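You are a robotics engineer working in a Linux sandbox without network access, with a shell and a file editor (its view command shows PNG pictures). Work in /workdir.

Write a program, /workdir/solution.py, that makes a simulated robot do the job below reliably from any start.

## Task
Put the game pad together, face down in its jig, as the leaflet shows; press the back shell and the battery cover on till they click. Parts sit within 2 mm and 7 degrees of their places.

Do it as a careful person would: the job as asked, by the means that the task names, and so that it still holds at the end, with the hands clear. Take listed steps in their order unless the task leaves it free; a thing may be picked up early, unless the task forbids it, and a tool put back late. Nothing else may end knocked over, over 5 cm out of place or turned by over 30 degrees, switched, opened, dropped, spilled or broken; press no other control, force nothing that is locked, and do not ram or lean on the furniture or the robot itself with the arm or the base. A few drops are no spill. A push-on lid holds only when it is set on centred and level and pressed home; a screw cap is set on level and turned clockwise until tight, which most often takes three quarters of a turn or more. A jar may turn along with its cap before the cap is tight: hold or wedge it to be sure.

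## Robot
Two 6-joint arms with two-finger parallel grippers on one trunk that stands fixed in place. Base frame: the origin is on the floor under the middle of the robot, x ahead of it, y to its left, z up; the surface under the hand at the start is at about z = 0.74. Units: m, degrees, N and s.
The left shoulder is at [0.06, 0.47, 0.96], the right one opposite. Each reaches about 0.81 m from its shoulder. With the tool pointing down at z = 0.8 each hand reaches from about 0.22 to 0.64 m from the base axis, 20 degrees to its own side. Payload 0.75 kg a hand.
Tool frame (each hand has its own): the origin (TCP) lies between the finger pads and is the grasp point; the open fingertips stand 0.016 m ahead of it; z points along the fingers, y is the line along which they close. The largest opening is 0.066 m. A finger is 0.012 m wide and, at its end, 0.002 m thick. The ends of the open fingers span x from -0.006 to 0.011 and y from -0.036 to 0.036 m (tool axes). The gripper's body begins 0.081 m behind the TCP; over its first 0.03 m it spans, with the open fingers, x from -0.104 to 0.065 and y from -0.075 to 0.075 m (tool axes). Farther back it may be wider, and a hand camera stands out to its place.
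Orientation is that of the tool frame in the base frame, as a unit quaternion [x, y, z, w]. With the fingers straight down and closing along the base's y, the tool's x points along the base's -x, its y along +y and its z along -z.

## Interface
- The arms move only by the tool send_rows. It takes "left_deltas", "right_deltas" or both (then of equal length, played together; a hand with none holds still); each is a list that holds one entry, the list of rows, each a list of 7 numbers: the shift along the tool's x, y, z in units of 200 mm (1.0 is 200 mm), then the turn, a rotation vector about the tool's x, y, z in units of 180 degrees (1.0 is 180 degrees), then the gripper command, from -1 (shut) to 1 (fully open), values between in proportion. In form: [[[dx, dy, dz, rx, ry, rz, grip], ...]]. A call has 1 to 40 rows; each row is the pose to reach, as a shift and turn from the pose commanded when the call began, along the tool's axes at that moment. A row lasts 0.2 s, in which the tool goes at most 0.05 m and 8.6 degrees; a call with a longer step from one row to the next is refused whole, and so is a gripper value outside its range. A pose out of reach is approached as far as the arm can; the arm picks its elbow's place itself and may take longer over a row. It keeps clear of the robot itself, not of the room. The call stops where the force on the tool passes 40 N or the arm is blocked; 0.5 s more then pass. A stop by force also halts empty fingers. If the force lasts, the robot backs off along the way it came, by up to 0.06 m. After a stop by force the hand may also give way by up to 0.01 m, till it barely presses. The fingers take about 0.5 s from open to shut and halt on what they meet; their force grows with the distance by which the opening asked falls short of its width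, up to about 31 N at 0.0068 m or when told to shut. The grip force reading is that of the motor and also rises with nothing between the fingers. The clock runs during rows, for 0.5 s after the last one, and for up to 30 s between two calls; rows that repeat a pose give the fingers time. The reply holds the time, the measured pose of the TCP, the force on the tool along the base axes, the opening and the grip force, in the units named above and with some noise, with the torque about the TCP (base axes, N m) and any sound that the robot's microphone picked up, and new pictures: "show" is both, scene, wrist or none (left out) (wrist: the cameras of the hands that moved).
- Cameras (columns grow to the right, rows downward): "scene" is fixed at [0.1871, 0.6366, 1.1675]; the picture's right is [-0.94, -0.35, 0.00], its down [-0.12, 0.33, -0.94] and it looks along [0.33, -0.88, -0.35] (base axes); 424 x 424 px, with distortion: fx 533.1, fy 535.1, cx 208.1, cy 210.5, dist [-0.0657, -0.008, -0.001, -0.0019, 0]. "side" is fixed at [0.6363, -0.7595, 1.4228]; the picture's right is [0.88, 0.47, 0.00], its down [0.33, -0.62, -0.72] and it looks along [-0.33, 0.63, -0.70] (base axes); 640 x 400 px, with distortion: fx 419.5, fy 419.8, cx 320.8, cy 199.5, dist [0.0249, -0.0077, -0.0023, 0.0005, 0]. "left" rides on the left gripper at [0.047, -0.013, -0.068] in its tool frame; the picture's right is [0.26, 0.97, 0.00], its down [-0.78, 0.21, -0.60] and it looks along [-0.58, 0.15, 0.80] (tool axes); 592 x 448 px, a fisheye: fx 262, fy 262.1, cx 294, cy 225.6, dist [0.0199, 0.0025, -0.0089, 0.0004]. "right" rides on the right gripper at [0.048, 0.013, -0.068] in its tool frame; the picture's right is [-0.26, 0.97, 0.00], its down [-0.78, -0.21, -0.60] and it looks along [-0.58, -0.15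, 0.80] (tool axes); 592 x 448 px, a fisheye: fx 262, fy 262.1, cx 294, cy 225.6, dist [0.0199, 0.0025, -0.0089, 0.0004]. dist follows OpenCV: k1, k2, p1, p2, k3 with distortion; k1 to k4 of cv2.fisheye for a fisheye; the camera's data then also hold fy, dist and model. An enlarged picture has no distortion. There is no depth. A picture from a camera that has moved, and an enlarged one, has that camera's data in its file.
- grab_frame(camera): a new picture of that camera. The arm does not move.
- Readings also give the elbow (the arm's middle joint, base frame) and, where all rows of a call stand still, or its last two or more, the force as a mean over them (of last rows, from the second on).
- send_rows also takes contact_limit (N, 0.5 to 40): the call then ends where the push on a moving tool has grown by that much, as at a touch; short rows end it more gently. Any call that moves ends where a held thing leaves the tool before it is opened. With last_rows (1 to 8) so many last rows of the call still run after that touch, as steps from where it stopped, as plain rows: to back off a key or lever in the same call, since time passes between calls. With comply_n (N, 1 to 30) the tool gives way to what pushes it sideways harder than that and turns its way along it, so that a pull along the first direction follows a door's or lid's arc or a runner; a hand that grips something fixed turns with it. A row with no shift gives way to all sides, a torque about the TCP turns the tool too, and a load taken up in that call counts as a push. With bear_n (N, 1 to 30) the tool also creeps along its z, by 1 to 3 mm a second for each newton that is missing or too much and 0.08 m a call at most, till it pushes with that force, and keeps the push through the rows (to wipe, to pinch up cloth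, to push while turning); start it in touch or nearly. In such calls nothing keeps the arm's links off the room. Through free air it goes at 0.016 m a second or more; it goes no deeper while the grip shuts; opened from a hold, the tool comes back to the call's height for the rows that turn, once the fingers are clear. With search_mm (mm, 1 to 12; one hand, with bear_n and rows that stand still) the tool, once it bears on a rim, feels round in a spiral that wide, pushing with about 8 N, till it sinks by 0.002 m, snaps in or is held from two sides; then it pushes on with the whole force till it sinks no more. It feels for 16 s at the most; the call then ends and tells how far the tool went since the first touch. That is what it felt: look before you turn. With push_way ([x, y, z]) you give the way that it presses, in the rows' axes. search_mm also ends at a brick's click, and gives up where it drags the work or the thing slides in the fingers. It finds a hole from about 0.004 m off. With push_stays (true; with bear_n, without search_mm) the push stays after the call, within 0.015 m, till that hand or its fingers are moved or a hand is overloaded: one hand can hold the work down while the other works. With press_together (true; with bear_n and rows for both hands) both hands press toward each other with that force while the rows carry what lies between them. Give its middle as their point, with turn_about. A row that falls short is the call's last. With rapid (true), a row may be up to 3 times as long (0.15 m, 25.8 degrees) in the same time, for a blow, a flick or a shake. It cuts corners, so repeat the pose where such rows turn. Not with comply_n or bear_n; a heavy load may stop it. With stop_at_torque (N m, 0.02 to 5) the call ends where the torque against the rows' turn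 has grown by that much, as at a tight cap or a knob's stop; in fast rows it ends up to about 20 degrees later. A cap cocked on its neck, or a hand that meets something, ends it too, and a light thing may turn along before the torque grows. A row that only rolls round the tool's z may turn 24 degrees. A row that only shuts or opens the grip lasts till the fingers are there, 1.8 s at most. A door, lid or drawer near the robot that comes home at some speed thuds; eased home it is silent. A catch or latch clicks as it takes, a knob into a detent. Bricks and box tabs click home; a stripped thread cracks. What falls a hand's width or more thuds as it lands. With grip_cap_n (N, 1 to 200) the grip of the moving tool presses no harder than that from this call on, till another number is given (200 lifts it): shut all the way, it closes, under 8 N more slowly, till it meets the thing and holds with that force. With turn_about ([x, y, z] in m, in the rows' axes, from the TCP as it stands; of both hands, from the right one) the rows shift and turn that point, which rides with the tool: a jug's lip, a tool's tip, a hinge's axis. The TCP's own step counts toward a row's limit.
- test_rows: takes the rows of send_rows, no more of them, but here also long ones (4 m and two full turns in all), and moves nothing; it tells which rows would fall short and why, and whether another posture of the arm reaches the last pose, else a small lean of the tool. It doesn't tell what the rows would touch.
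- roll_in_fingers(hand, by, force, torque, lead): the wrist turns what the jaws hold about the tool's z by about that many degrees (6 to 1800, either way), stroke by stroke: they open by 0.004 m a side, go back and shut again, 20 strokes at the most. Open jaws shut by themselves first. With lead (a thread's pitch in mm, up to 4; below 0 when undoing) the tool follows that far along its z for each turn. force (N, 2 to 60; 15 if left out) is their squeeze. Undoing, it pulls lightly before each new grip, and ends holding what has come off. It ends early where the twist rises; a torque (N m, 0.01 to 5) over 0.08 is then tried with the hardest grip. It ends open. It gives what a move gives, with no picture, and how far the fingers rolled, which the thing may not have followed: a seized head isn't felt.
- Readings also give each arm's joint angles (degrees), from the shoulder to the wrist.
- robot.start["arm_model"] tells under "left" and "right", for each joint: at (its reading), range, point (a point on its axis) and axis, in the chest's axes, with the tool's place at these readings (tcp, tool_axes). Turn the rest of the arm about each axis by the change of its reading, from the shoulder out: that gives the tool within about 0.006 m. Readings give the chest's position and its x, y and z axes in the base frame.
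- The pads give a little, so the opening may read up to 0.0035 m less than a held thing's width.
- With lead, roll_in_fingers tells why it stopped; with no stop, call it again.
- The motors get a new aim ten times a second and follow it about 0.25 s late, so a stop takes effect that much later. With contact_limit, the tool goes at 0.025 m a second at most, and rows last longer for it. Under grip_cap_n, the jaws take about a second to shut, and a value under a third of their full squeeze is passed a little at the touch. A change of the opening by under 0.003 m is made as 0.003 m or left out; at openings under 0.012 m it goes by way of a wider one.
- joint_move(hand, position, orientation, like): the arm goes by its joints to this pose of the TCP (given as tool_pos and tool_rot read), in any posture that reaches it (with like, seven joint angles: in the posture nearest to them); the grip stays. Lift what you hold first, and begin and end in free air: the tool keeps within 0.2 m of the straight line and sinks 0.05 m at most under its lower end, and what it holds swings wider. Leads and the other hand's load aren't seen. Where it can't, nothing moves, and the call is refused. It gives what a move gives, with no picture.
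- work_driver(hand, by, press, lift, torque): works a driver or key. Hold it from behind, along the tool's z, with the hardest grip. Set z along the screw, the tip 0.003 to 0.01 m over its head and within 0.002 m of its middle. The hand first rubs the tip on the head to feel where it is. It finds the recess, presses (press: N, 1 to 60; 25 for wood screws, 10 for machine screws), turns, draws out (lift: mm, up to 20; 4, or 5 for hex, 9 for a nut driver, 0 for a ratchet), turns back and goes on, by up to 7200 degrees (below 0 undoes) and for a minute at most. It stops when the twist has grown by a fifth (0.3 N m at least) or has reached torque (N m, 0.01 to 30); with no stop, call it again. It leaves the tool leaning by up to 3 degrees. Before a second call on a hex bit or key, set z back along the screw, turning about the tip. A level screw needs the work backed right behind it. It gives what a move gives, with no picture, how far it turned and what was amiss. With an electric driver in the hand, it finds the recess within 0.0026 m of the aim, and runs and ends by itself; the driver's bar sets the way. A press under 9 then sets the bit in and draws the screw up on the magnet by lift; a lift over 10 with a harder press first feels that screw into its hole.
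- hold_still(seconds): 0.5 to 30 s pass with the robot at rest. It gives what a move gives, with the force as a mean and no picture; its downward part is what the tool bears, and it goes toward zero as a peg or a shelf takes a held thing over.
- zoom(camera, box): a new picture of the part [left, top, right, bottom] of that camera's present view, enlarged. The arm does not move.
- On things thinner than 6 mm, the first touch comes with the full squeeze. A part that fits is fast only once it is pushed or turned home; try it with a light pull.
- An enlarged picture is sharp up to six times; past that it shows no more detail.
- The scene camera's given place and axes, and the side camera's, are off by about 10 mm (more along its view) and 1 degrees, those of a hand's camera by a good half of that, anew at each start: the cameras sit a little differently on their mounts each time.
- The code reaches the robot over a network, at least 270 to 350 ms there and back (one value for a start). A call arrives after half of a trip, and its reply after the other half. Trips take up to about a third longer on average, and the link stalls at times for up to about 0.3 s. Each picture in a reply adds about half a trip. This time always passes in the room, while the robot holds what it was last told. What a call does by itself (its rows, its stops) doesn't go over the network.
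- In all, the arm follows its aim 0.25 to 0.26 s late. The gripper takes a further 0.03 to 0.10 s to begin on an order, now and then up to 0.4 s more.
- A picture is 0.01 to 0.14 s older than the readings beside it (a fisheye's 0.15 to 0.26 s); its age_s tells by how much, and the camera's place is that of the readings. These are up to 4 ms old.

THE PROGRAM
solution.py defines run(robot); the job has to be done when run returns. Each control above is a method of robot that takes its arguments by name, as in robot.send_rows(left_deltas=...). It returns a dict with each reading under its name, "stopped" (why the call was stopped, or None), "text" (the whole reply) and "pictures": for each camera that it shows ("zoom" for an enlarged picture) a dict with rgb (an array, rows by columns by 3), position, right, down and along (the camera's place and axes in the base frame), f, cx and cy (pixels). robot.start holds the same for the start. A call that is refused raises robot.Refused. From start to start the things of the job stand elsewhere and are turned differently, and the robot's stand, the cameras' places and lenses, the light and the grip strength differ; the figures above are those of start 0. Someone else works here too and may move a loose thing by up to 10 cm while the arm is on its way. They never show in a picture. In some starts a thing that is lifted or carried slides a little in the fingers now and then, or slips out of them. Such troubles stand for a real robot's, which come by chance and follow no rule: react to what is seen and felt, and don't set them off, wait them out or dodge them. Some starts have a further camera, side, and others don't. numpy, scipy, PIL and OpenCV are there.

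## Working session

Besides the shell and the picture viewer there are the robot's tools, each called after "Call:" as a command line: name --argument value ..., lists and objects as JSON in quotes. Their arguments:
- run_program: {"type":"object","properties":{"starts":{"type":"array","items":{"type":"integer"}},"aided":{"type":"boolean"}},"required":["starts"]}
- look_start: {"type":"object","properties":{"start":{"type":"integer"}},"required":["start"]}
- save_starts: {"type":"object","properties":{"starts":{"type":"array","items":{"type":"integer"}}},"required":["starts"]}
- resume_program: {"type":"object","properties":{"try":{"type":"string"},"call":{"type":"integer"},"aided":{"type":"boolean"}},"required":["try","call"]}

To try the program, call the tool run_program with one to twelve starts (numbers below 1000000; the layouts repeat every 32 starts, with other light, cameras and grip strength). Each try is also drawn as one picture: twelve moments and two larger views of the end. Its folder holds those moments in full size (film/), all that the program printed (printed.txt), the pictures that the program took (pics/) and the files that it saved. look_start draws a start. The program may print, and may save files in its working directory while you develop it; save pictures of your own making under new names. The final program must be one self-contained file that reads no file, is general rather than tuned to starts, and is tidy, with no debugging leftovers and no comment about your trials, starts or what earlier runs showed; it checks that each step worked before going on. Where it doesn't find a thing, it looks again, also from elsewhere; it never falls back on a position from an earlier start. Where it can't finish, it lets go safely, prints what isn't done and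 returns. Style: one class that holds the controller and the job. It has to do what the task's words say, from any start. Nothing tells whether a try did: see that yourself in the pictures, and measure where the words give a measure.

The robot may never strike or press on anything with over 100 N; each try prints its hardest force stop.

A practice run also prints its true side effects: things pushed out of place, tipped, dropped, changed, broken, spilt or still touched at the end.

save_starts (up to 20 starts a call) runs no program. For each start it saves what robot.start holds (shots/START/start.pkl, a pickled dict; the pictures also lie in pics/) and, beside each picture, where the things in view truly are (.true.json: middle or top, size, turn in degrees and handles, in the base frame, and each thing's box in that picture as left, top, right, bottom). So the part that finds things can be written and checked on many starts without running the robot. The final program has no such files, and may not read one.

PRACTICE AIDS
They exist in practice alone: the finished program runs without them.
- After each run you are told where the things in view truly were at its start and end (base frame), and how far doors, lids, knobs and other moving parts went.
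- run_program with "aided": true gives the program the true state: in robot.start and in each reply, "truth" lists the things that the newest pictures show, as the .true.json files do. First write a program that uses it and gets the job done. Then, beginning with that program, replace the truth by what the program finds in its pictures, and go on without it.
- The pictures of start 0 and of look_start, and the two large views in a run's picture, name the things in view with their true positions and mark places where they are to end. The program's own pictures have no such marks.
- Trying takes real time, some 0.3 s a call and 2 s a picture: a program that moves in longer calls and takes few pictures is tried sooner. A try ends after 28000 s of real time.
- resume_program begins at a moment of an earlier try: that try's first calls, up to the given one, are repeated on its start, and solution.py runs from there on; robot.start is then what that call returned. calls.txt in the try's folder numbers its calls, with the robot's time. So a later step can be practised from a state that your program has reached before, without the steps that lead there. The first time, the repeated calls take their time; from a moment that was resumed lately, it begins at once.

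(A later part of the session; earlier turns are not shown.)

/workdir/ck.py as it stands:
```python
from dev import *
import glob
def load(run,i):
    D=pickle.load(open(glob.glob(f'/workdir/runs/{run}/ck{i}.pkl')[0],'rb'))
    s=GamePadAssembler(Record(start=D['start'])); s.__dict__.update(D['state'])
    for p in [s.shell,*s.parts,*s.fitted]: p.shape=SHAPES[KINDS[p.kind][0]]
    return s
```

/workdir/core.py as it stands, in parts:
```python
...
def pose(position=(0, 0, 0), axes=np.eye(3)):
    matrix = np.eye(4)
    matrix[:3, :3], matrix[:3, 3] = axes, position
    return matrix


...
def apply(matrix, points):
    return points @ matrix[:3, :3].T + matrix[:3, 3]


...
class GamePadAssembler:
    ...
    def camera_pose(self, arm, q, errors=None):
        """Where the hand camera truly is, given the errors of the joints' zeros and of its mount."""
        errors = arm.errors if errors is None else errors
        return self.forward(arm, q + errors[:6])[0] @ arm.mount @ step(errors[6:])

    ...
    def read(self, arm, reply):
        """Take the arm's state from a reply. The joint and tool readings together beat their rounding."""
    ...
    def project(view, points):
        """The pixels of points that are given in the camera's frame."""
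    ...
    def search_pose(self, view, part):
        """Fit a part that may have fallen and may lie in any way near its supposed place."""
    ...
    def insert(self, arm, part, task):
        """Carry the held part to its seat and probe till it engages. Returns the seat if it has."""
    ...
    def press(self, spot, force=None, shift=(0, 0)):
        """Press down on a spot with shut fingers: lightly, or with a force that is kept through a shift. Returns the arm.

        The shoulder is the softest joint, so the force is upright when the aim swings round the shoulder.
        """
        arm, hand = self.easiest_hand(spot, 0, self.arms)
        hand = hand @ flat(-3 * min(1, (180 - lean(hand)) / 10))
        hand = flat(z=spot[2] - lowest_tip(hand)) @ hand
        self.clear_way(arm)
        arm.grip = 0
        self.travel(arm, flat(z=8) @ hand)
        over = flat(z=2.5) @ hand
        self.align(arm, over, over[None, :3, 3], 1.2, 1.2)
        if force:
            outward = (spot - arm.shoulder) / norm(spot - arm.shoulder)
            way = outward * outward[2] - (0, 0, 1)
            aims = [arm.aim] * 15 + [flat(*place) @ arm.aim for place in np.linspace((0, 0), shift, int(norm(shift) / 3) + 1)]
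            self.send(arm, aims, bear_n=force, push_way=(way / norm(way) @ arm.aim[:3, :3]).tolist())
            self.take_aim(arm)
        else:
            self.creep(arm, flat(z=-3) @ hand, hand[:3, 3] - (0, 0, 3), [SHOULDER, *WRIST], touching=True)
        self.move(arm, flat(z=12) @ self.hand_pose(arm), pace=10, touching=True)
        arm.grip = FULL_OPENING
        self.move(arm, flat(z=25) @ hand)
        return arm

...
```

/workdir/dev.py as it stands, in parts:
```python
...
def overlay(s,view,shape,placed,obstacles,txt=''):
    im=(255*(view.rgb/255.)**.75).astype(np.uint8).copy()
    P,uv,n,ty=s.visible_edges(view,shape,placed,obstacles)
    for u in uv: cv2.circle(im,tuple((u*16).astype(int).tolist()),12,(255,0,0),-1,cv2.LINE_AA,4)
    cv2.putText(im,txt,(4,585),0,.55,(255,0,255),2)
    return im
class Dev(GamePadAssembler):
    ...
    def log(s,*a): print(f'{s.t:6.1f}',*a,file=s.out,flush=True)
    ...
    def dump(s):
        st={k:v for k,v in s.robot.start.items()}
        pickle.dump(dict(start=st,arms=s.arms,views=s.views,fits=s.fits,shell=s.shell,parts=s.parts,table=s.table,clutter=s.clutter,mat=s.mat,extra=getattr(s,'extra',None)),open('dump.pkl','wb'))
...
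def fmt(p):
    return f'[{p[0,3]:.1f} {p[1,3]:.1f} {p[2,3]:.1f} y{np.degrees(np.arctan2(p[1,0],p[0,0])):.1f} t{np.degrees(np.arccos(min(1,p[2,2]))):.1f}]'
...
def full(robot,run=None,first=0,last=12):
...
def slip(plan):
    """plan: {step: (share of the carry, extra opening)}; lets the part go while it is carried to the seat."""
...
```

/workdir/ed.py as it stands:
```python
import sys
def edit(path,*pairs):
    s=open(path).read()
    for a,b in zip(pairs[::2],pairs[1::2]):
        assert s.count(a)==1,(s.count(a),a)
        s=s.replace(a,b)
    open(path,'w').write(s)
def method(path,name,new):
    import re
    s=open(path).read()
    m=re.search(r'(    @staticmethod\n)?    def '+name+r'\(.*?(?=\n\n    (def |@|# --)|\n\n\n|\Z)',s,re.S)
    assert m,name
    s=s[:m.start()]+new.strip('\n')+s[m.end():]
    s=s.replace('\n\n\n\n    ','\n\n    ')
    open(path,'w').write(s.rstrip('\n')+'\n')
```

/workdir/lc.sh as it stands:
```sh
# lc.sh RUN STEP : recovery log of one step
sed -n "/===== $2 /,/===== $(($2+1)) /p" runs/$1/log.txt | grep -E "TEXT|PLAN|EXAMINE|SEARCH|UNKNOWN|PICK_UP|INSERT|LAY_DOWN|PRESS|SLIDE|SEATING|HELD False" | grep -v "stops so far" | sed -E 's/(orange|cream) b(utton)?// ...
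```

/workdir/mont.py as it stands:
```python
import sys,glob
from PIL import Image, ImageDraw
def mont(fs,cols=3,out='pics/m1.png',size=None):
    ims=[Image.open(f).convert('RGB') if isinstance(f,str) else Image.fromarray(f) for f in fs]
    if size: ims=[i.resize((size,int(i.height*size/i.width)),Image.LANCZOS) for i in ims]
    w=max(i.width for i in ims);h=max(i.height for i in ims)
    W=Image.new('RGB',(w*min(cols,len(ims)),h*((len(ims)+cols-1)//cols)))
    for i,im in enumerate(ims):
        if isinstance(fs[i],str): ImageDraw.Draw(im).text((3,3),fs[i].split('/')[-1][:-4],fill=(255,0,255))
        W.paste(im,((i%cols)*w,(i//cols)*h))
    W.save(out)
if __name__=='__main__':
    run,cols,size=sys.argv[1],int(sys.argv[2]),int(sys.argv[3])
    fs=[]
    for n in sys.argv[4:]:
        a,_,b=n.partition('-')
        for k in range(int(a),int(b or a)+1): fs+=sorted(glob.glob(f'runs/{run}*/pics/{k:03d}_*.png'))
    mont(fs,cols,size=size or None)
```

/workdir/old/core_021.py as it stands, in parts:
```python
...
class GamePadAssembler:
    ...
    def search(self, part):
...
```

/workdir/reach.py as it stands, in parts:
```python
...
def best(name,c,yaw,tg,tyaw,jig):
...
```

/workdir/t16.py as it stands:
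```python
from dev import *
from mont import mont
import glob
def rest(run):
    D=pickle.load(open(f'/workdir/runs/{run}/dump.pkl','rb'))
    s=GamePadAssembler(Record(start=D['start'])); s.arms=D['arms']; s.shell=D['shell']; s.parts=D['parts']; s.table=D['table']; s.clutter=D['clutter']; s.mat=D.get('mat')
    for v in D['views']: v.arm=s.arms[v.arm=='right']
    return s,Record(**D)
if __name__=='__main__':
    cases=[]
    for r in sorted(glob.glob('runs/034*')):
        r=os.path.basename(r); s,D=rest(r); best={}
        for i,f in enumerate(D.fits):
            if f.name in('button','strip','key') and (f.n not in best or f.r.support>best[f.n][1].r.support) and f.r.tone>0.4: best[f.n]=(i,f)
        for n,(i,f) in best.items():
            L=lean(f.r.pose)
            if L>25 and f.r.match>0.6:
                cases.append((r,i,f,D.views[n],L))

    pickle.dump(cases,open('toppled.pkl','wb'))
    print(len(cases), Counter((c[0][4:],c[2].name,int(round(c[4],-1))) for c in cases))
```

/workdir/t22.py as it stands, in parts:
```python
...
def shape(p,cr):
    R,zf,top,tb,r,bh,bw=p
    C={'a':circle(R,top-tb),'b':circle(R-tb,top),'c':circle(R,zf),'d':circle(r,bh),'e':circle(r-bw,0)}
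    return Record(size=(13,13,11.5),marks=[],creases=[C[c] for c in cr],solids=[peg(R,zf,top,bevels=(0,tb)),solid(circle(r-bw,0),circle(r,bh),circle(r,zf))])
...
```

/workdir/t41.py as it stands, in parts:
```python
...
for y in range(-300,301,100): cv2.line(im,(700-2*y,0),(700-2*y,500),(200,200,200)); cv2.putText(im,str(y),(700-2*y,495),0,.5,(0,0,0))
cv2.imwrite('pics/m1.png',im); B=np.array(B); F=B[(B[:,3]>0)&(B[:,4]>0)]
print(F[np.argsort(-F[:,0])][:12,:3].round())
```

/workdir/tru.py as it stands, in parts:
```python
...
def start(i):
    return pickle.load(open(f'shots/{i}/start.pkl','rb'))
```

```bash
cd /workdir; python - <<'E'
from ed import *
edit('core.py','''"""Press down on a spot with shut fingers: lightly, or with a force that is kept through a shift. Returns the arm.''','''"""Press on a spot with shut fingers: lightly, or with a force that is kept through a shift. Returns the arm.''')
E
cat > flat.py <<'E'
import sys
sys.path.insert(0,'/workdir')
from dev import *
def run(robot):
    k=int(abs(robot.start['left_tool_pos'][1])*10000+abs(robot.start['right_tool_pos'][0])*10000)
    rng=np.random.default_rng(k+5)
    plan={i:(rng.choice([rng.uniform(0.1,0.35),rng.uniform(0.55,0.9)]),rng.uniform(2,8)) for i in (6,7,8,9,10)}
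    slip(plan)
    full(robot)
E
cp flat.py solution.py; grep -n "def slip" -A22 dev.py | cut -c1-170
```

```text
145:def slip(plan):
146-    """plan: {step: (share of the carry, extra opening)}; lets the part go while it is carried to the seat."""
147-    done=set()
148-    def insert(s,arm,part,task):
149-        i=len(s.fitted)
150-        if i in plan and i not in done:
151-            share,extra=plan[i]; seat=s.best_seat(arm,part,task)
152-            if seat is None: return None
153-            done.add(i)
154-            goal=flat(z=task.entry+7)@s.base_of(task).pose@seat@inv(arm.held)
155-            move=s.move
156-            def partial(arm,*w,**k):
157-                s.move=move; n=max(1,int(round((len(w)-3)*share))); move(arm,*w[:n])
158-                arm.grip=min(66,arm.width+extra); move(arm,*w[n:n+4],pace=10); s.set_grip(arm,0); s.log('TEXT dropped',part.kind,fmt(inv(s.shell.pose)@s.hand_pose(arm
159-            s.move=partial; s.carry(arm,part,goal); del s.move
160-            part.pose=s.hand_pose(arm)@arm.held
161-            return None
162-        r=GamePadAssembler.insert(s,arm,part,task); s.log('INSERT',r is not None); return r
163-    Dev.insert=insert
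164-
165-def force_stretch():
166-    """first plan of each step: a stretched fetch, at the steepest lean or the longest reach"""
167-    done=set(); plain=Dev.plan; lay=Dev.lay_down
```

Call:
run_program --starts '[416,418,421,423,426,428,431,434]'

```text
start 416: the program ran to its end; ended at 1727 s after 648 calls; force stops 1, the hardest at 40 N; side effects: none; picture: runs/062_start416/film.png
truly, at the start (base frame, m): orange pad button middle [0.443, -0.268, 0.746], turned 130.0 degrees; cream pad button middle [0.396, -0.19, 0.746], turned 77.0 degrees; cream pad button middle [0.342, -0.079, 0.746], turned -178.0 degrees; orange pad button middle [0.392, -0.101, 0.746], turned 5.0 degrees; direction key middle [0.445, -0.337, 0.746], turned -120.0 degrees; start key strip middle [0.298, 0.009, 0.745], turned 23.0 degrees; contact rubber middle [0.492, 0.122, 0.756], turned -117.0 degrees; contact rubber middle [0.457, 0.054, 0.756], turned -117.0 degrees; pad circuit board middle [0.529, 0.06, 0.758], turned -117.0 degrees; battery pack middle [0.362, -0.416, 0.744], turned 24.0 degrees; back shell middle [0.558, -0.349, 0.749], turned 78.0 degrees; battery cover middle [0.345, -0.277, 0.746], turned -60.0 degrees; ribbed rest middle [0.502, 0.074, 0.747], turned -117.0 degrees; front shell middle [0.475, -0.15, 0.759], turned -90.0 degrees; alcohol bottle middle [0.375, -0.532, 0.783], turned -80.0 degrees; swab tube middle [0.455, -0.531, 0.783], turned -85.0 degrees
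truly, at the end (base frame, m): orange pad button middle [0.463, -0.192, 0.753], turned 177.0 degrees; cream pad button middle [0.475, -0.203, 0.753], turned 107.0 degrees; cream pad button middle [0.487, -0.192, 0.753], turned 88.0 degrees; orange pad button middle [0.475, -0.18, 0.753], turned -27.0 degrees; direction key middle [0.475, -0.108, 0.753], turned -90.0 degrees; start key strip middle [0.469, -0.15, 0.753], turned -90.0 degrees; contact rubber middle [0.475, -0.192, 0.761], turned -90.0 degrees; contact rubber middle [0.475, -0.108, 0.761], turned -180.0 degrees; pad circuit board middle [0.475, -0.15, 0.766], turned -90.0 degrees; battery pack middle [0.475, -0.15, 0.778], turned 90.0 degrees; back shell middle [0.475, -0.15, 0.768], turned 90.0 degrees; battery cover middle [0.475, -0.15, 0.779], turned -90.0 degrees; yellow lead middle [0.372, 0.331, 0.743]; yellow plug middle [0.484, 0.297, 0.746], turned -90.0 degrees; polish bottle middle [0.3, -0.532, 0.776], turned -95.0 degrees; yellow plug middle [0.49, 0.363, 0.746], turned -90.0 degrees
done 1718.3

start 418: the program ran to its end; ended at 893 s after 339 calls; force stops 0; side effects: none; picture: runs/062_start418/film.png
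truly, at the start (base frame, m): orange pad button middle [0.359, -0.017, 0.746], turned 171.0 degrees; cream pad button middle [0.395, 0.028, 0.746], turned -18.0 degrees; cream pad button middle [0.289, -0.125, 0.746], turned -164.0 degrees; orange pad button middle [0.397, -0.112, 0.746], turned 178.0 degrees; direction key middle [0.342, -0.08, 0.746], turned 138.0 degrees; start key strip middle [0.602, 0.076, 0.745], turned -114.0 degrees; contact rubber middle [0.468, 0.214, 0.756], turned -84.0 degrees; contact rubber middle [0.477, 0.139, 0.756], turned -84.0 degrees; pad circuit board middle [0.533, 0.183, 0.758], turned -84.0 degrees; battery pack middle [0.363, 0.122, 0.744], turned 73.0 degrees; back shell middle [0.402, -0.248, 0.749], turned 169.0 degrees; battery cover middle [0.587, -0.325, 0.746], turned -16.0 degrees; front shell middle [0.475, -0.05, 0.759], turned -90.0 degrees; ribbed rest middle [0.503, 0.18, 0.747], turned -84.0 degrees; alcohol bottle middle [0.375, -0.432, 0.783], turned -80.0 degrees; polish bottle middle [0.3, -0.432, 0.776], turned -95.0 degrees
truly, at the end (base frame, m): orange pad button middle [0.463, -0.092, 0.753], turned -177.0 degrees; cream pad button middle [0.474, -0.104, 0.753], turned 14.0 degrees; cream pad button middle [0.487, -0.092, 0.753], turned -163.0 degrees; orange pad button middle [0.475, -0.08, 0.753], turned 146.0 degrees; direction key middle [0.475, -0.008, 0.753], turned 90.0 degrees; start key strip middle [0.469, -0.05, 0.753], turned 90.0 degrees; contact rubber middle [0.475, -0.008, 0.761], turned -180.0 degrees; contact rubber middle [0.479, 0.063, 0.745], turned -131.0 degrees; pad circuit board middle [0.533, 0.183, 0.758], turned -84.0 degrees; battery pack middle [0.363, 0.122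, 0.744], turned 73.0 degrees; back shell middle [0.402, -0.248, 0.749], turned 169.0 degrees; battery cover middle [0.587, -0.325, 0.746], turned -16.0 degrees; alcohol bottle middle [0.375, -0.432, 0.783], turned -80.0 degrees; swab tube middle [0.455, -0.431, 0.783], turned -85.0 degrees; polish bottle middle [0.3, -0.432, 0.776], turned -95.0 degrees; yellow lead middle [0.372, 0.431, 0.743]
FAILED no rubber is to be found 892.0

start 421: the program ran to its end; ended at 2953 s after 1178 calls; force stops 0; side effects: none; picture: runs/062_start421/film.png
truly, at the start (base frame, m): orange pad button middle [0.436, 0.048, 0.746], turned -137.0 degrees; cream pad button middle [0.292, -0.162, 0.746], turned -65.0 degrees; cream pad button middle [0.424, -0.38, 0.746], turned 78.0 degrees; orange pad button middle [0.533, -0.123, 0.746], turned -171.0 degrees; direction key middle [0.359, -0.156, 0.746], turned -31.0 degrees; start key strip middle [0.596, -0.129, 0.745], turned -70.0 degrees; contact rubber middle [0.509, 0.171, 0.756], turned -91.0 degrees; contact rubber middle [0.508, 0.095, 0.756], turned -91.0 degrees; pad circuit board middle [0.569, 0.133, 0.758], turned -91.0 degrees; battery pack middle [0.352, -0.002, 0.744], turned 8.0 degrees; back shell middle [0.574, -0.334, 0.749], turned 106.0 degrees; battery cover middle [0.476, -0.279, 0.746], turned -4.0 degrees; front shell middle [0.475, -0.1, 0.759], turned -90.0 degrees; ribbed rest middle [0.539, 0.133, 0.747], turned -91.0 degrees; yellow lead middle [0.372, 0.381, 0.743]; yellow plug middle [0.484, 0.347, 0.746], turned -90.0 degrees
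truly, at the end (base frame, m): orange pad button middle [0.475, -0.13, 0.755], turned 148.0 degrees; cream pad button middle [0.487, -0.142, 0.754], turned -47.0 degrees; cream pad button middle [0.475, -0.154, 0.755], turned 162.0 degrees; orange pad button middle [0.462, -0.142, 0.757], turned -132.0 degrees; direction key middle [0.474, -0.058, 0.755], turned 1.0 degrees; start key strip middle [0.469, -0.1, 0.756], turned -90.0 degrees; contact rubber middle [0.474, -0.058, 0.77], turned 2.0 degrees; contact rubber middle [0.47, -0.051, 0.766], turned -180.0 degrees; pad circuit board middle [0.569, 0.133, 0.758], turned -91.0 degrees; battery pack middle [0.352, -0.002, 0.744], turned 8.0 degrees; back shell middle [0.574, -0.334, 0.749], turned 106.0 degrees; battery cover middle [0.476, -0.279, 0.746], turned -4.0 degrees; front shell middle [0.475, -0.1, 0.762], turned -90.0 degrees; yellow lead middle [0.372, 0.381, 0.743]; ribbed rest middle [0.539, 0.133, 0.747], turned -91.0 degrees; leaflet middle [0.734, -0.1, 0.873], turned -90.0 degrees
FAILED the rubber cannot be brought into its place 2952.7

start 423: the program ran to its end; ended at 1328 s after 506 calls; force stops 0; side effects: none; picture: runs/062_start423/film.png
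truly, at the start (base frame, m): orange pad button middle [0.505, 0.112, 0.746], turned 178.0 degrees; cream pad button middle [0.333, -0.236, 0.746], turned 41.0 degrees; cream pad button middle [0.391, -0.04, 0.746], turned -168.0 degrees; orange pad button middle [0.603, -0.141, 0.746], turned -92.0 degrees; direction key middle [0.398, 0.035, 0.746], turned -11.0 degrees; start key strip middle [0.334, -0.078, 0.745], turned 116.0 degrees; contact rubber middle [0.371, 0.192, 0.756], turned -92.0 degrees; contact rubber middle [0.368, 0.116, 0.756], turned -92.0 degrees; pad circuit board middle [0.43, 0.152, 0.758], turned -92.0 degrees; battery pack middle [0.57, -0.021, 0.744], turned 65.0 degrees; back shell middle [0.403, -0.306, 0.749], turned -13.0 degrees; battery cover middle [0.527, -0.188, 0.746], turned 88.0 degrees; front shell middle [0.475, -0.05, 0.759], turned -90.0 degrees; alcohol bottle middle [0.375, -0.432, 0.783], turned -80.0 degrees; swab tube middle [0.455, -0.431, 0.783], turned -85.0 degrees; polish bottle middle [0.3, -0.432, 0.776], turned -95.0 degrees
truly, at the end (base frame, m): orange pad button middle [0.475, -0.08, 0.753], turned 120.0 degrees; cream pad button middle [0.487, -0.092, 0.753], turned 142.0 degrees; cream pad button middle [0.475, -0.104, 0.753], turned -145.0 degrees; orange pad button middle [0.463, -0.092, 0.753], turned -45.0 degrees; direction key middle [0.475, -0.008, 0.753], turned 0.0 degrees; start key strip middle [0.469, -0.05, 0.753], turned 90.0 degrees; contact rubber middle [0.475, -0.092, 0.761], turned -90.0 degrees; contact rubber middle [0.475, -0.008, 0.761], turned 0.0 degrees; pad circuit board middle [0.475, -0.05, 0.766], turned -90.0 degrees; battery pack middle [0.475, -0.05, 0.778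], turned 90.0 degrees; back shell middle [0.475, -0.05, 0.768], turned 90.0 degrees; battery cover middle [0.475, -0.05, 0.779], turned 90.0 degrees; polish bottle middle [0.3, -0.432, 0.776], turned -95.0 degrees; alcohol bottle middle [0.375, -0.432, 0.783], turned -80.0 degrees; yellow lead middle [0.372, 0.431, 0.743]; swab tube middle [0.455, -0.431, 0.783], turned -85.0 degrees
done 1318.3

start 426: the program ran to its end; ended at 823 s after 322 calls; force stops 0; side effects: none; picture: runs/062_start426/film.png
truly, at the start (base frame, m): orange pad button middle [0.333, -0.306, 0.746], turned -36.0 degrees; cream pad button middle [0.605, -0.249, 0.746], turned -89.0 degrees; cream pad button middle [0.391, -0.373, 0.746], turned -147.0 degrees; orange pad button middle [0.387, -0.091, 0.746], turned 171.0 degrees; direction key middle [0.378, -0.046, 0.746], turned -174.0 degrees; start key strip middle [0.388, -0.289, 0.745], turned 98.0 degrees; contact rubber middle [0.514, 0.162, 0.756], turned -88.0 degrees; contact rubber middle [0.516, 0.086, 0.756], turned -88.0 degrees; pad circuit board middle [0.576, 0.126, 0.758], turned -88.0 degrees; battery pack middle [0.305, 0.054, 0.744], turned -28.0 degrees; back shell middle [0.505, -0.269, 0.749], turned -174.0 degrees; battery cover middle [0.381, 0.07, 0.746], turned -35.0 degrees; front shell middle [0.475, -0.1, 0.759], turned -90.0 degrees; ribbed rest middle [0.546, 0.125, 0.747], turned -88.0 degrees; yellow lead middle [0.372, 0.381, 0.743]
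truly, at the end (base frame, m): orange pad button middle [0.463, -0.142, 0.753], turned -4.0 degrees; cream pad button middle [0.475, -0.154, 0.753], turned -30.0 degrees; cream pad button middle [0.487, -0.142, 0.753], turned -14.0 degrees; orange pad button middle [0.475, -0.129, 0.753], turned 146.0 degrees; direction key middle [0.475, -0.058, 0.753], turned -180.0 degrees; start key strip middle [0.469, -0.1, 0.753], turned 90.0 degrees; contact rubber middle [0.475, -0.058, 0.761], turned -180.0 degrees; contact rubber middle [0.409, -0.076, 0.745], turned -115.0 degrees; pad circuit board middle [0.575, 0.127, 0.758], turned -89.0 degrees; battery pack middle [0.305, 0.054, 0.744], turned -28.0 degrees; back shell middle [0.505, -0.269, 0.749], turned -174.0 degrees; battery cover middle [0.381, 0.07, 0.746], turned -35.0 degrees; front shell middle [0.475, -0.1, 0.759], turned -90.0 degrees; ribbed rest middle [0.545, 0.126, 0.747], turned -89.0 degrees; yellow lead middle [0.372, 0.381, 0.743]; yellow plug middle [0.484, 0.347, 0.746], turned -90.0 degrees
FAILED no rubber is to be found 822.7

start 428: the program ran to its end; ended at 834 s after 324 calls; force stops 0; side effects: none; picture: runs/062_start428/film.png
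truly, at the start (base frame, m): orange pad button middle [0.405, -0.068, 0.746], turned 121.0 degrees; cream pad button middle [0.37, -0.052, 0.746], turned -11.0 degrees; cream pad button middle [0.33, -0.337, 0.746], turned -109.0 degrees; orange pad button middle [0.594, -0.033, 0.746], turned -127.0 degrees; direction key middle [0.332, -0.124, 0.746], turned 66.0 degrees; start key strip middle [0.556, -0.095, 0.745], turned -60.0 degrees; contact rubber middle [0.394, 0.187, 0.756], turned -122.0 degrees; contact rubber middle [0.354, 0.122, 0.756], turned -122.0 degrees; pad circuit board middle [0.426, 0.122, 0.758], turned -122.0 degrees; battery pack middle [0.372, -0.272, 0.744], turned -11.0 degrees; back shell middle [0.53, -0.337, 0.749], turned -54.0 degrees; battery cover middle [0.3, -0.254, 0.746], turned 63.0 degrees; ribbed rest middle [0.4, 0.138, 0.747], turned -122.0 degrees; front shell middle [0.475, -0.1, 0.759], turned -90.0 degrees; yellow lead middle [0.372, 0.381, 0.743]; yellow plug middle [0.484, 0.347, 0.746], turned -90.0 degrees
truly, at the end (base frame, m): orange pad button middle [0.475, -0.13, 0.753], turned 90.0 degrees; cream pad button middle [0.487, -0.142, 0.753], turned -58.0 degrees; cream pad button middle [0.475, -0.154, 0.753], turned -64.0 degrees; orange pad button middle [0.463, -0.142, 0.753], turned -83.0 degrees; direction key middle [0.475, -0.058, 0.753], turned 91.0 degrees; start key strip middle [0.469, -0.1, 0.753], turned -90.0 degrees; contact rubber middle [0.475, -0.058, 0.761], turned 180.0 degrees; contact rubber middle [0.434, -0.07, 0.754], turned -104.0 degrees; pad circuit board middle [0.426, 0.122, 0.758], turned -122.0 degrees; battery pack middle [0.372, -0.272, 0.744], turned -11.0 degrees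; back shell middle [0.53, -0.337, 0.749], turned -54.0 degrees; battery cover middle [0.3, -0.254, 0.746], turned 63.0 degrees; front shell middle [0.475, -0.1, 0.759], turned -90.0 degrees; ribbed rest middle [0.4, 0.138, 0.747], turned -122.0 degrees; yellow lead middle [0.372, 0.381, 0.743]; yellow plug middle [0.484, 0.347, 0.746], turned -90.0 degrees
FAILED no rubber is to be found 833.8

start 431: the program ran to its end; ended at 1033 s after 413 calls; force stops 0; side effects: none; picture: runs/062_start431/film.png
truly, at the start (base frame, m): orange pad button middle [0.561, -0.173, 0.746], turned 59.0 degrees; cream pad button middle [0.405, -0.086, 0.746], turned -166.0 degrees; cream pad button middle [0.573, -0.092, 0.746], turned -138.0 degrees; orange pad button middle [0.546, -0.241, 0.746], turned 14.0 degrees; direction key middle [0.376, -0.274, 0.746], turned 27.0 degrees; start key strip middle [0.451, -0.421, 0.745], turned -110.0 degrees; contact rubber middle [0.491, 0.111, 0.756], turned -81.0 degrees; contact rubber middle [0.503, 0.036, 0.756], turned -81.0 degrees; pad circuit board middle [0.557, 0.083, 0.758], turned -81.0 degrees; battery pack middle [0.354, -0.126, 0.744], turned 31.0 degrees; back shell middle [0.564, -0.366, 0.749], turned -83.0 degrees; battery cover middle [0.452, -0.284, 0.746], turned -85.0 degrees; front shell middle [0.475, -0.15, 0.759], turned -90.0 degrees; ribbed rest middle [0.528, 0.079, 0.747], turned -81.0 degrees; yellow plug middle [0.484, 0.297, 0.746], turned -90.0 degrees; yellow lead middle [0.372, 0.331, 0.743]
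truly, at the end (base frame, m): orange pad button middle [0.463, -0.192, 0.753], turned 99.0 degrees; cream pad button middle [0.487, -0.191, 0.753], turned 120.0 degrees; cream pad button middle [0.475, -0.204, 0.753], turned 179.0 degrees; orange pad button middle [0.475, -0.18, 0.753], turned -1.0 degrees; direction key middle [0.475, -0.108, 0.753], turned 0.0 degrees; start key strip middle [0.469, -0.15, 0.753], turned -90.0 degrees; contact rubber middle [0.475, -0.108, 0.761], turned 0.0 degrees; contact rubber middle [0.475, -0.192, 0.761], turned -90.0 degrees; pad circuit board middle [0.316, -0.122, 0.749], turned -86.0 degrees; battery pack middle [0.354, -0.126, 0.744], turned 31.0 degrees; back shell middle [0.564, -0.366, 0.749], turned -83.0 degrees; battery cover middle [0.452, -0.284, 0.746], turned -85.0 degrees; yellow lead middle [0.372, 0.331, 0.743]; yellow plug middle [0.49, 0.363, 0.746], turned -90.0 degrees; yellow plug middle [0.484, 0.297, 0.746], turned -90.0 degrees; red plug middle [0.484, 0.437, 0.746], turned -90.0 degrees
FAILED no board is to be found 1032.1

start 434: the program ran to its end; ended at 1103 s after 395 calls; force stops 0; side effects: none; picture: runs/062_start434/film.png
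truly, at the start (base frame, m): orange pad button middle [0.582, -0.133, 0.746], turned -52.0 degrees; cream pad button middle [0.334, -0.252, 0.746], turned 161.0 degrees; cream pad button middle [0.374, -0.039, 0.746], turned -28.0 degrees; orange pad button middle [0.304, -0.274, 0.746], turned 4.0 degrees; direction key middle [0.396, -0.206, 0.746], turned -167.0 degrees; start key strip middle [0.289, -0.088, 0.745], turned 107.0 degrees; contact rubber middle [0.43, 0.142, 0.756], turned -118.0 degrees; contact rubber middle [0.395, 0.075, 0.756], turned -118.0 degrees; pad circuit board middle [0.466, 0.08, 0.758], turned -118.0 degrees; battery pack middle [0.382, -0.138, 0.744], turned 122.0 degrees; back shell middle [0.521, -0.352, 0.749], turned 94.0 degrees; battery cover middle [0.312, -0.163, 0.746], turned 103.0 degrees; ribbed rest middle [0.44, 0.094, 0.747], turned -118.0 degrees; front shell middle [0.475, -0.15, 0.759], turned -90.0 degrees; swab tube middle [0.455, -0.531, 0.783], turned -85.0 degrees; alcohol bottle middle [0.375, -0.532, 0.783], turned -80.0 degrees
truly, at the end (base frame, m): orange pad button middle [0.463, -0.192, 0.753], turned -4.0 degrees; cream pad button middle [0.487, -0.192, 0.753], turned 82.0 degrees; cream pad button middle [0.475, -0.204, 0.753], turned 1.0 degrees; orange pad button middle [0.475, -0.18, 0.753], turned -26.0 degrees; direction key middle [0.475, -0.108, 0.753], turned 180.0 degrees; start key strip middle [0.469, -0.15, 0.753], turned 90.0 degrees; contact rubber middle [0.475, -0.108, 0.761], turned -180.0 degrees; contact rubber middle [0.475, -0.192, 0.761], turned -90.0 degrees; pad circuit board middle [0.475, -0.15, 0.766], turned -90.0 degrees; battery pack middle [0.382, -0.138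, 0.744], turned 122.0 degrees; back shell middle [0.493, -0.206, 0.766], turned 79.0 degrees; battery cover middle [0.312, -0.163, 0.746], turned 103.0 degrees; yellow lead middle [0.372, 0.331, 0.743]; yellow plug middle [0.49, 0.363, 0.746], turned -90.0 degrees; yellow plug middle [0.484, 0.297, 0.746], turned -90.0 degrees; red plug middle [0.485, 0.437, 0.746], turned -90.0 degrees
FAILED no back shell is to be found 1101.9
```

```bash
cd /workdir; for c in "418 7" "426 7" "428 7" "431 8" "434 9"; do set -- $c; echo "== $1"; sh lc.sh 062_start$1 $2 6000 | sed -E 's/.*(TEXT dropped)/\1/' | cut -c1-800; done
```

```text
== 418
 UP; UP [482 49 754]6.7; PLAN [481 49 754 y45 t0] right c45 w44 l0 tilt40; SP F [481 49 753 y-129 t28] 0.67 170; EX F [481 49 754 y45 t0]; UP;

== 426
TEXT dropped [31 -8 37 y86 t0]; PLAN [471 -127 755 y-2 t0] right c38 w44 l0 tilt15; SP F [471 -127 759 y-3 t0] 0.68 180; EX F [471 -127 755 y-2 t0]; UP; UP [ 440 -173 753]5.6 [ 634 -223 753]7.2; PLAN [440 -173 753 y-49 t0] right c1.5 w44 l-2 tilt10; SP F [440 -173 751 y40 t25] 0.57 76; EX F [440 -173 753 y-49 t0]; PLAN [633 -222 753 y-33 t0] right c8.3 w44 l-2 tilt30; SP F [635 -222 764 y149 t40] 0.7 202; EX F [633 -222 753 y-33 t0]; UP; UP [397 -61 753]5.5 [482 13 753]6.4; PLAN [397 -60 753 y86 t0] right c2.0 w44 l-2 tilt10; SP F [397 -61 739 y86 t0] 0.55 46; EX F [397 -60 753 y86 t0]; PLAN [481 12 753 y-18 t0] right c4.4 w44 l-2 tilt30; SP F [495 4 746 y161 t18] 0.56 62; EX F [481 12 753 y-18 t0];

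== 428
TEXT dropped [27 -4 40 y88 t0]; PLAN [471 -128 756 y-2 t0] right c41 w44 l0 tilt0; SP F [471 -127 763 y-92 t6] 0.59 93; EX F [471 -128 756 y-2 t0]; UP [498 -19 754]6.4; PLAN [497 -19 754 y-19 t0] right c3.9 w44 l-2 tilt30; SP F [486 -18 753 y-12 t44] 0.63 131; EX F [497 -19 754 y-19 t0]; UP; UP [ 623 -264 754]6.5; PLAN [623 -264 754 y-82 t0] right c2.2 w44 l-2 tilt20; SP F [624 -264 754 y97 t28] 0.55 56; EX F [623 -264 754 y-82 t0]; UP; UP [483 3 754]6.3; PLAN [483 3 754 y-22 t0] right c3.9 w44 l-2 tilt30; SP F [476 -10 754 y-22 t27] 0.43 -70; EX F [483 3 754 y-22 t0];

== 431
TEXT dropped board [-15 -84 33 y0 t0]; PLAN board [390 -137 741 y-89 t0] right c5.2 w46 l0 tilt10; SP F [389 -137 740 y0 t0] 0.31 -80; EX F [390 -137 741 y-89 t0]; UP board[ 318 -122 755]3.4; PLAN board [317 -121 755 y-86 t0] right c2.4 w46 l-2 tilt10; SP F [316 -122 744 y93 t1] 0.82 126; SP F [316 -123 741 y-86 t3] 0.67 86; EX F [316 -122 744 y93 t1]; UP board[ 316 -125 741]0.3; SP F [315 -124 741 y-86 t1] 0.65 73; EX F [315 -125 741 y-87 t0]; UP board[ 317 -129 741]1.1; SP F [317 -129 740 y93 t0] 0.65 71; EX F [316 -129 741 y-86 t0]; UP board[ 316 -126 741]0.6; UP board[ 312 -119 755]1.0; UP board[ 317 -130 741]1.3; UP board[ 316 -125 755]0.3;

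== 434
TEXT dropped [1 -0.4 39 y0 t0]; PLAN [480 -154 765 y-90 t0] right c0.9 w58 l6 tilt10; SP F [481 -154 762 y91 t13] 0.63 214; EX F [480 -154 765 y-90 t0]; UP; UP back she[ 498 -203 755]2.5; PLAN [497 -203 755 y75 t0] right c4.4 w58 l6 tilt20; SP F [498 -200 763 y-100 t3] 0.66 257; EX F [497 -203 755 y75 t0]; UP back she[ 479 -219 755]4.8; PLAN [479 -219 755 y-78 t0] right c1.8 w58 l6 tilt10; SP F [498 -214 765 y-75 t4] 0.59 147; EX F [479 -219 755 y-78 t0]; UP back she[ 484 -235 745]4.7; PLAN [484 -234 745 y-79 t0] right c1.9 w58 l6 tilt10; SP F [482 -215 764 y-80 t5] 0.67 273; EX F [484 -234 745 y-79 t0]; UP;
```

```bash
cd /workdir; cat > t56.py <<'E'
from t16 import *
import sys
ims=[]
for run,name,xy in [('062_start418','rubber',(479,63,745)),('062_start426','rubber',(409,-76,745)),('062_start428','rubber',(434,-70,754)),('062_start431','board',(316,-122,749)),('062_start434','back shell',(493,-206,766)),('062_start421','rubber',(474,-58,770))]:
    s,D=rest(run); best=None
    for v in D.views[-40:]:
        cam=s.camera_pose(v.arm,v.q); p=apply(inv(cam),np.array(xy,float)); uv=s.project(v,p); h,w=v.lens['rgb'].shape[:2]
        sc=v.lens['f']/norm(p); r=int(sc*(45 if name=='rubber' else 95))
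        if p[2]>0 and r*.6<uv[0]<w-r*.6 and r*.6<uv[1]<h-r*.6 and (best is None or sc>=best[0]*.9): best=(sc,v,uv,r)
    sc,v,uv,r=best
    im=cv2.getRectSubPix(v.lens['rgb'],(2*r,2*r),tuple(uv.tolist())); im=cv2.resize(im,(400,400),interpolation=cv2.INTER_CUBIC)
    cv2.putText(im,f'{run[-3:]} v{v.n}',(4,20),0,.6,(255,0,255),2); ims.append(im)
cv2.imwrite('pics/m1.png',np.vstack([np.hstack(ims[:3]),np.hstack(ims[3:])])[...,::-1])
E
python t56.py
```

```text
(no output)
```

View /workdir/pics/m1.png

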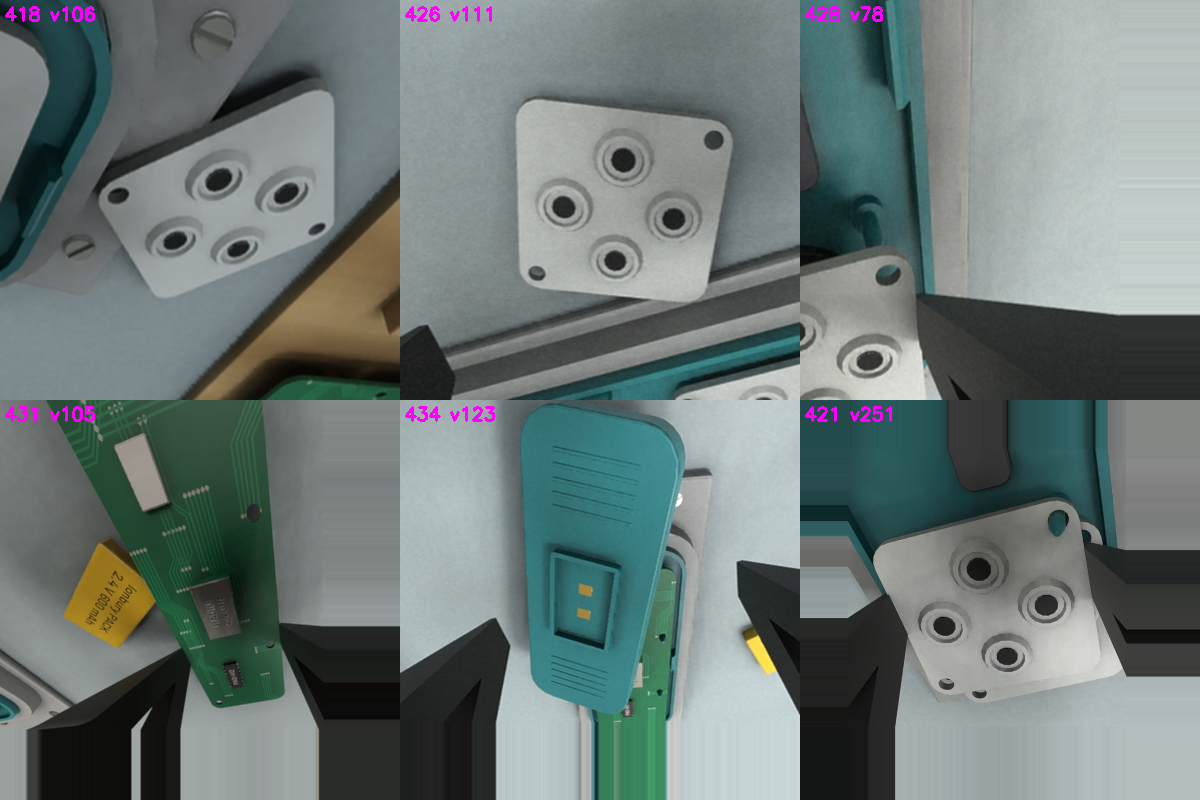

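```bash
cd /workdir; cat > t57.py <<'E'
import glob,re,collections
C=collections.Counter(); N=0; L=[]
for d in sorted(glob.glob('runs/0[3-5]*')):
    try: sol=open(d+'/solution.py').read(); log=open(d+'/log.txt').read()
    except: continue
    if sol.strip().splitlines()[-1].strip()!='full(robot)' or 'slip' in sol or 'stretch' in sol: continue
    N+=1; kind=None; held=False
    for l in log.splitlines():
        m=re.search(r'===== \d+ (.*) call',l)
        if m: kind=m.group(1); held=False
        if 'PICK_UP True' in l: held=True
        if 'INSERT True' in l or 'LAY_DOWN' in l: held=False
        if held and (re.search(r'HELD False [0-5]\.\d ',l)): C[kind]+=1; held=False; L.append((d[5:],kind,l.split('[')[-1][:22]))
print(N,C)
for x in L:
    if x[1] in('rubber','board','back shell','battery','cover'): print(*x)
E
python t57.py
```

```text
68 Counter({'rubber': 2, 'back shell': 2, 'start strip': 1, 'board': 1})
035_start69 rubber 15.8 -77.1 34.6 y61.5 
035_start70 back shell 136.4 15.3 36.8 y120.7
037_start17 rubber 25.8 -24.2 38.9 y81.9 
058_start352 back shell 72.1 32.4 40.1 y175.5 
058_start370 board -140.4 -8.6 42.3 y-16.
```

```bash
cd /workdir; cat > t58.py <<'E'
from t16 import *
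from ck import load
import sys
CASES=[('062_start418',7,'rubber',(479,63,745)),('062_start426',7,'rubber',(409,-76,745)),('062_start428',7,'rubber',(434,-70,754)),('062_start431',8,'board',(316,-122,749)),('062_start434',9,'back shell',(493,-206,766))]
out=[]
for run,i,name,xy in CASES:
    s0,D=rest(run); log=open(f'runs/{run}/log.txt').read().split(f'===== {i} ')[1]
    import re
    tail=log.split('TEXT dropped')[-1]; t0=re.findall(r'fit\d+ v(\d+)',tail); v0=int(t0[0])
    first={}
    for f in D.fits:
        if f.n>=v0 and f.name==name: first.setdefault(f.n,f.camera@f.guess)
    close=[(D.views[n],g) for n,g in first.items()]
    wide=[v for v in D.views[v0:] if v.lens.get('model')=='fisheye']
    out.append((run,i,name,xy,close,wide)); print(run,[(v.n,round(norm(g[:2,3]-xy[:2]))) for v,g in close],len(wide))
pickle.dump(out,open('lost.pkl','wb'))
E
python t58.py; cat > t59.py <<'E'
from ck import *
import sys
out=pickle.load(open('lost.pkl','rb')); ims=[]
for run,i,name,xy,close,wide in out:
    s=load(run,i); s.parts=[p for p in s.parts if p.kind!=name]
    for v,g in close:
        if norm(g[:2,3]-xy[:2])>65: continue
        v.rgb=v.lens['rgb'].astype(np.float32); v.arm=s.arms[v.arm.name=='right']
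        part=Record(kind=name,shape=SHAPES[KINDS[name][0]],colour=KINDS[name][1],pose=g); t=time.time()
        r=s.search_pose(v,part); print(run[-3:],v.n,'from',round(norm(g[:2,3]-xy[:2])),fmt(r.pose),'off',round(norm(r.pose[:2,3]-xy[:2]),1),r.good,round(r.match,2),round(r.tone,2),round(r.support),f'{time.time()-t:.0f}s')
        cam=s.camera_pose(v.arm,v.q); ims.append(cv2.resize(overlay(s,v,part.shape,inv(cam)@r.pose,[],f'{run[-3:]} {v.n}'),(300,300),interpolation=cv2.INTER_AREA))
while len(ims)%4: ims.append(ims[0]*0)
cv2.imwrite('pics/m1.png',np.vstack([np.hstack(ims[k:k+4]) for k in range(0,len(ims),4)])[...,::-1])
E
python t59.py
```

```text
062_start418 [(106, 14)] 16
062_start426 [(83, 81), (101, 102), (102, 268), (111, 19), (112, 115)] 25
062_start428 [(84, 69), (86, 82), (103, 271), (112, 88)] 25
062_start431 [(106, 76), (108, 2), (109, 1), (114, 3), (119, 7)] 25
062_start434 [(103, 54), (113, 6), (118, 19), (123, 30)] 25
418 106 from 14 [481.1 49.0 753.0 y-129.4 t28.9] off 14.1 False 0.67 0.78 170 9s
426 111 from 19 [397.3 -61.0 739.4 y86.8 t0.3] off 19.0 False 0.55 0.37 46 2s
431 108 from 2 [316.5 -122.2 744.1 y93.3 t1.6] off 0.5 False 0.82 0.96 126 1s
431 109 from 1 [316.0 -123.7 741.3 y-86.2 t3.0] off 1.7 False 0.67 0.92 86 1s
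431 114 from 3 [315.8 -124.0 741.2 y-86.7 t1.5] off 2.0 False 0.65 0.91 73 1s
431 119 from 7 [317.0 -129.1 740.5 y93.3 t0.5] off 7.2 False 0.65 0.84 71 1s
434 103 from 54 [481.5 -154.8 762.3 y91.3 t13.8] off 52.5 False 0.63 0.65 214 42s
434 113 from 6 [498.5 -200.4 763.0 y-100.3 t3.6] off 7.9 False 0.66 0.76 257 43s
434 118 from 19 [498.5 -214.2 765.6 y-75.5 t4.0] off 9.9 False 0.59 0.75 147 48s
434 123 from 30 [482.6 -215.4 764.1 y-80.2 t5.0] off 14.0 False 0.67 0.54 273 40s
```

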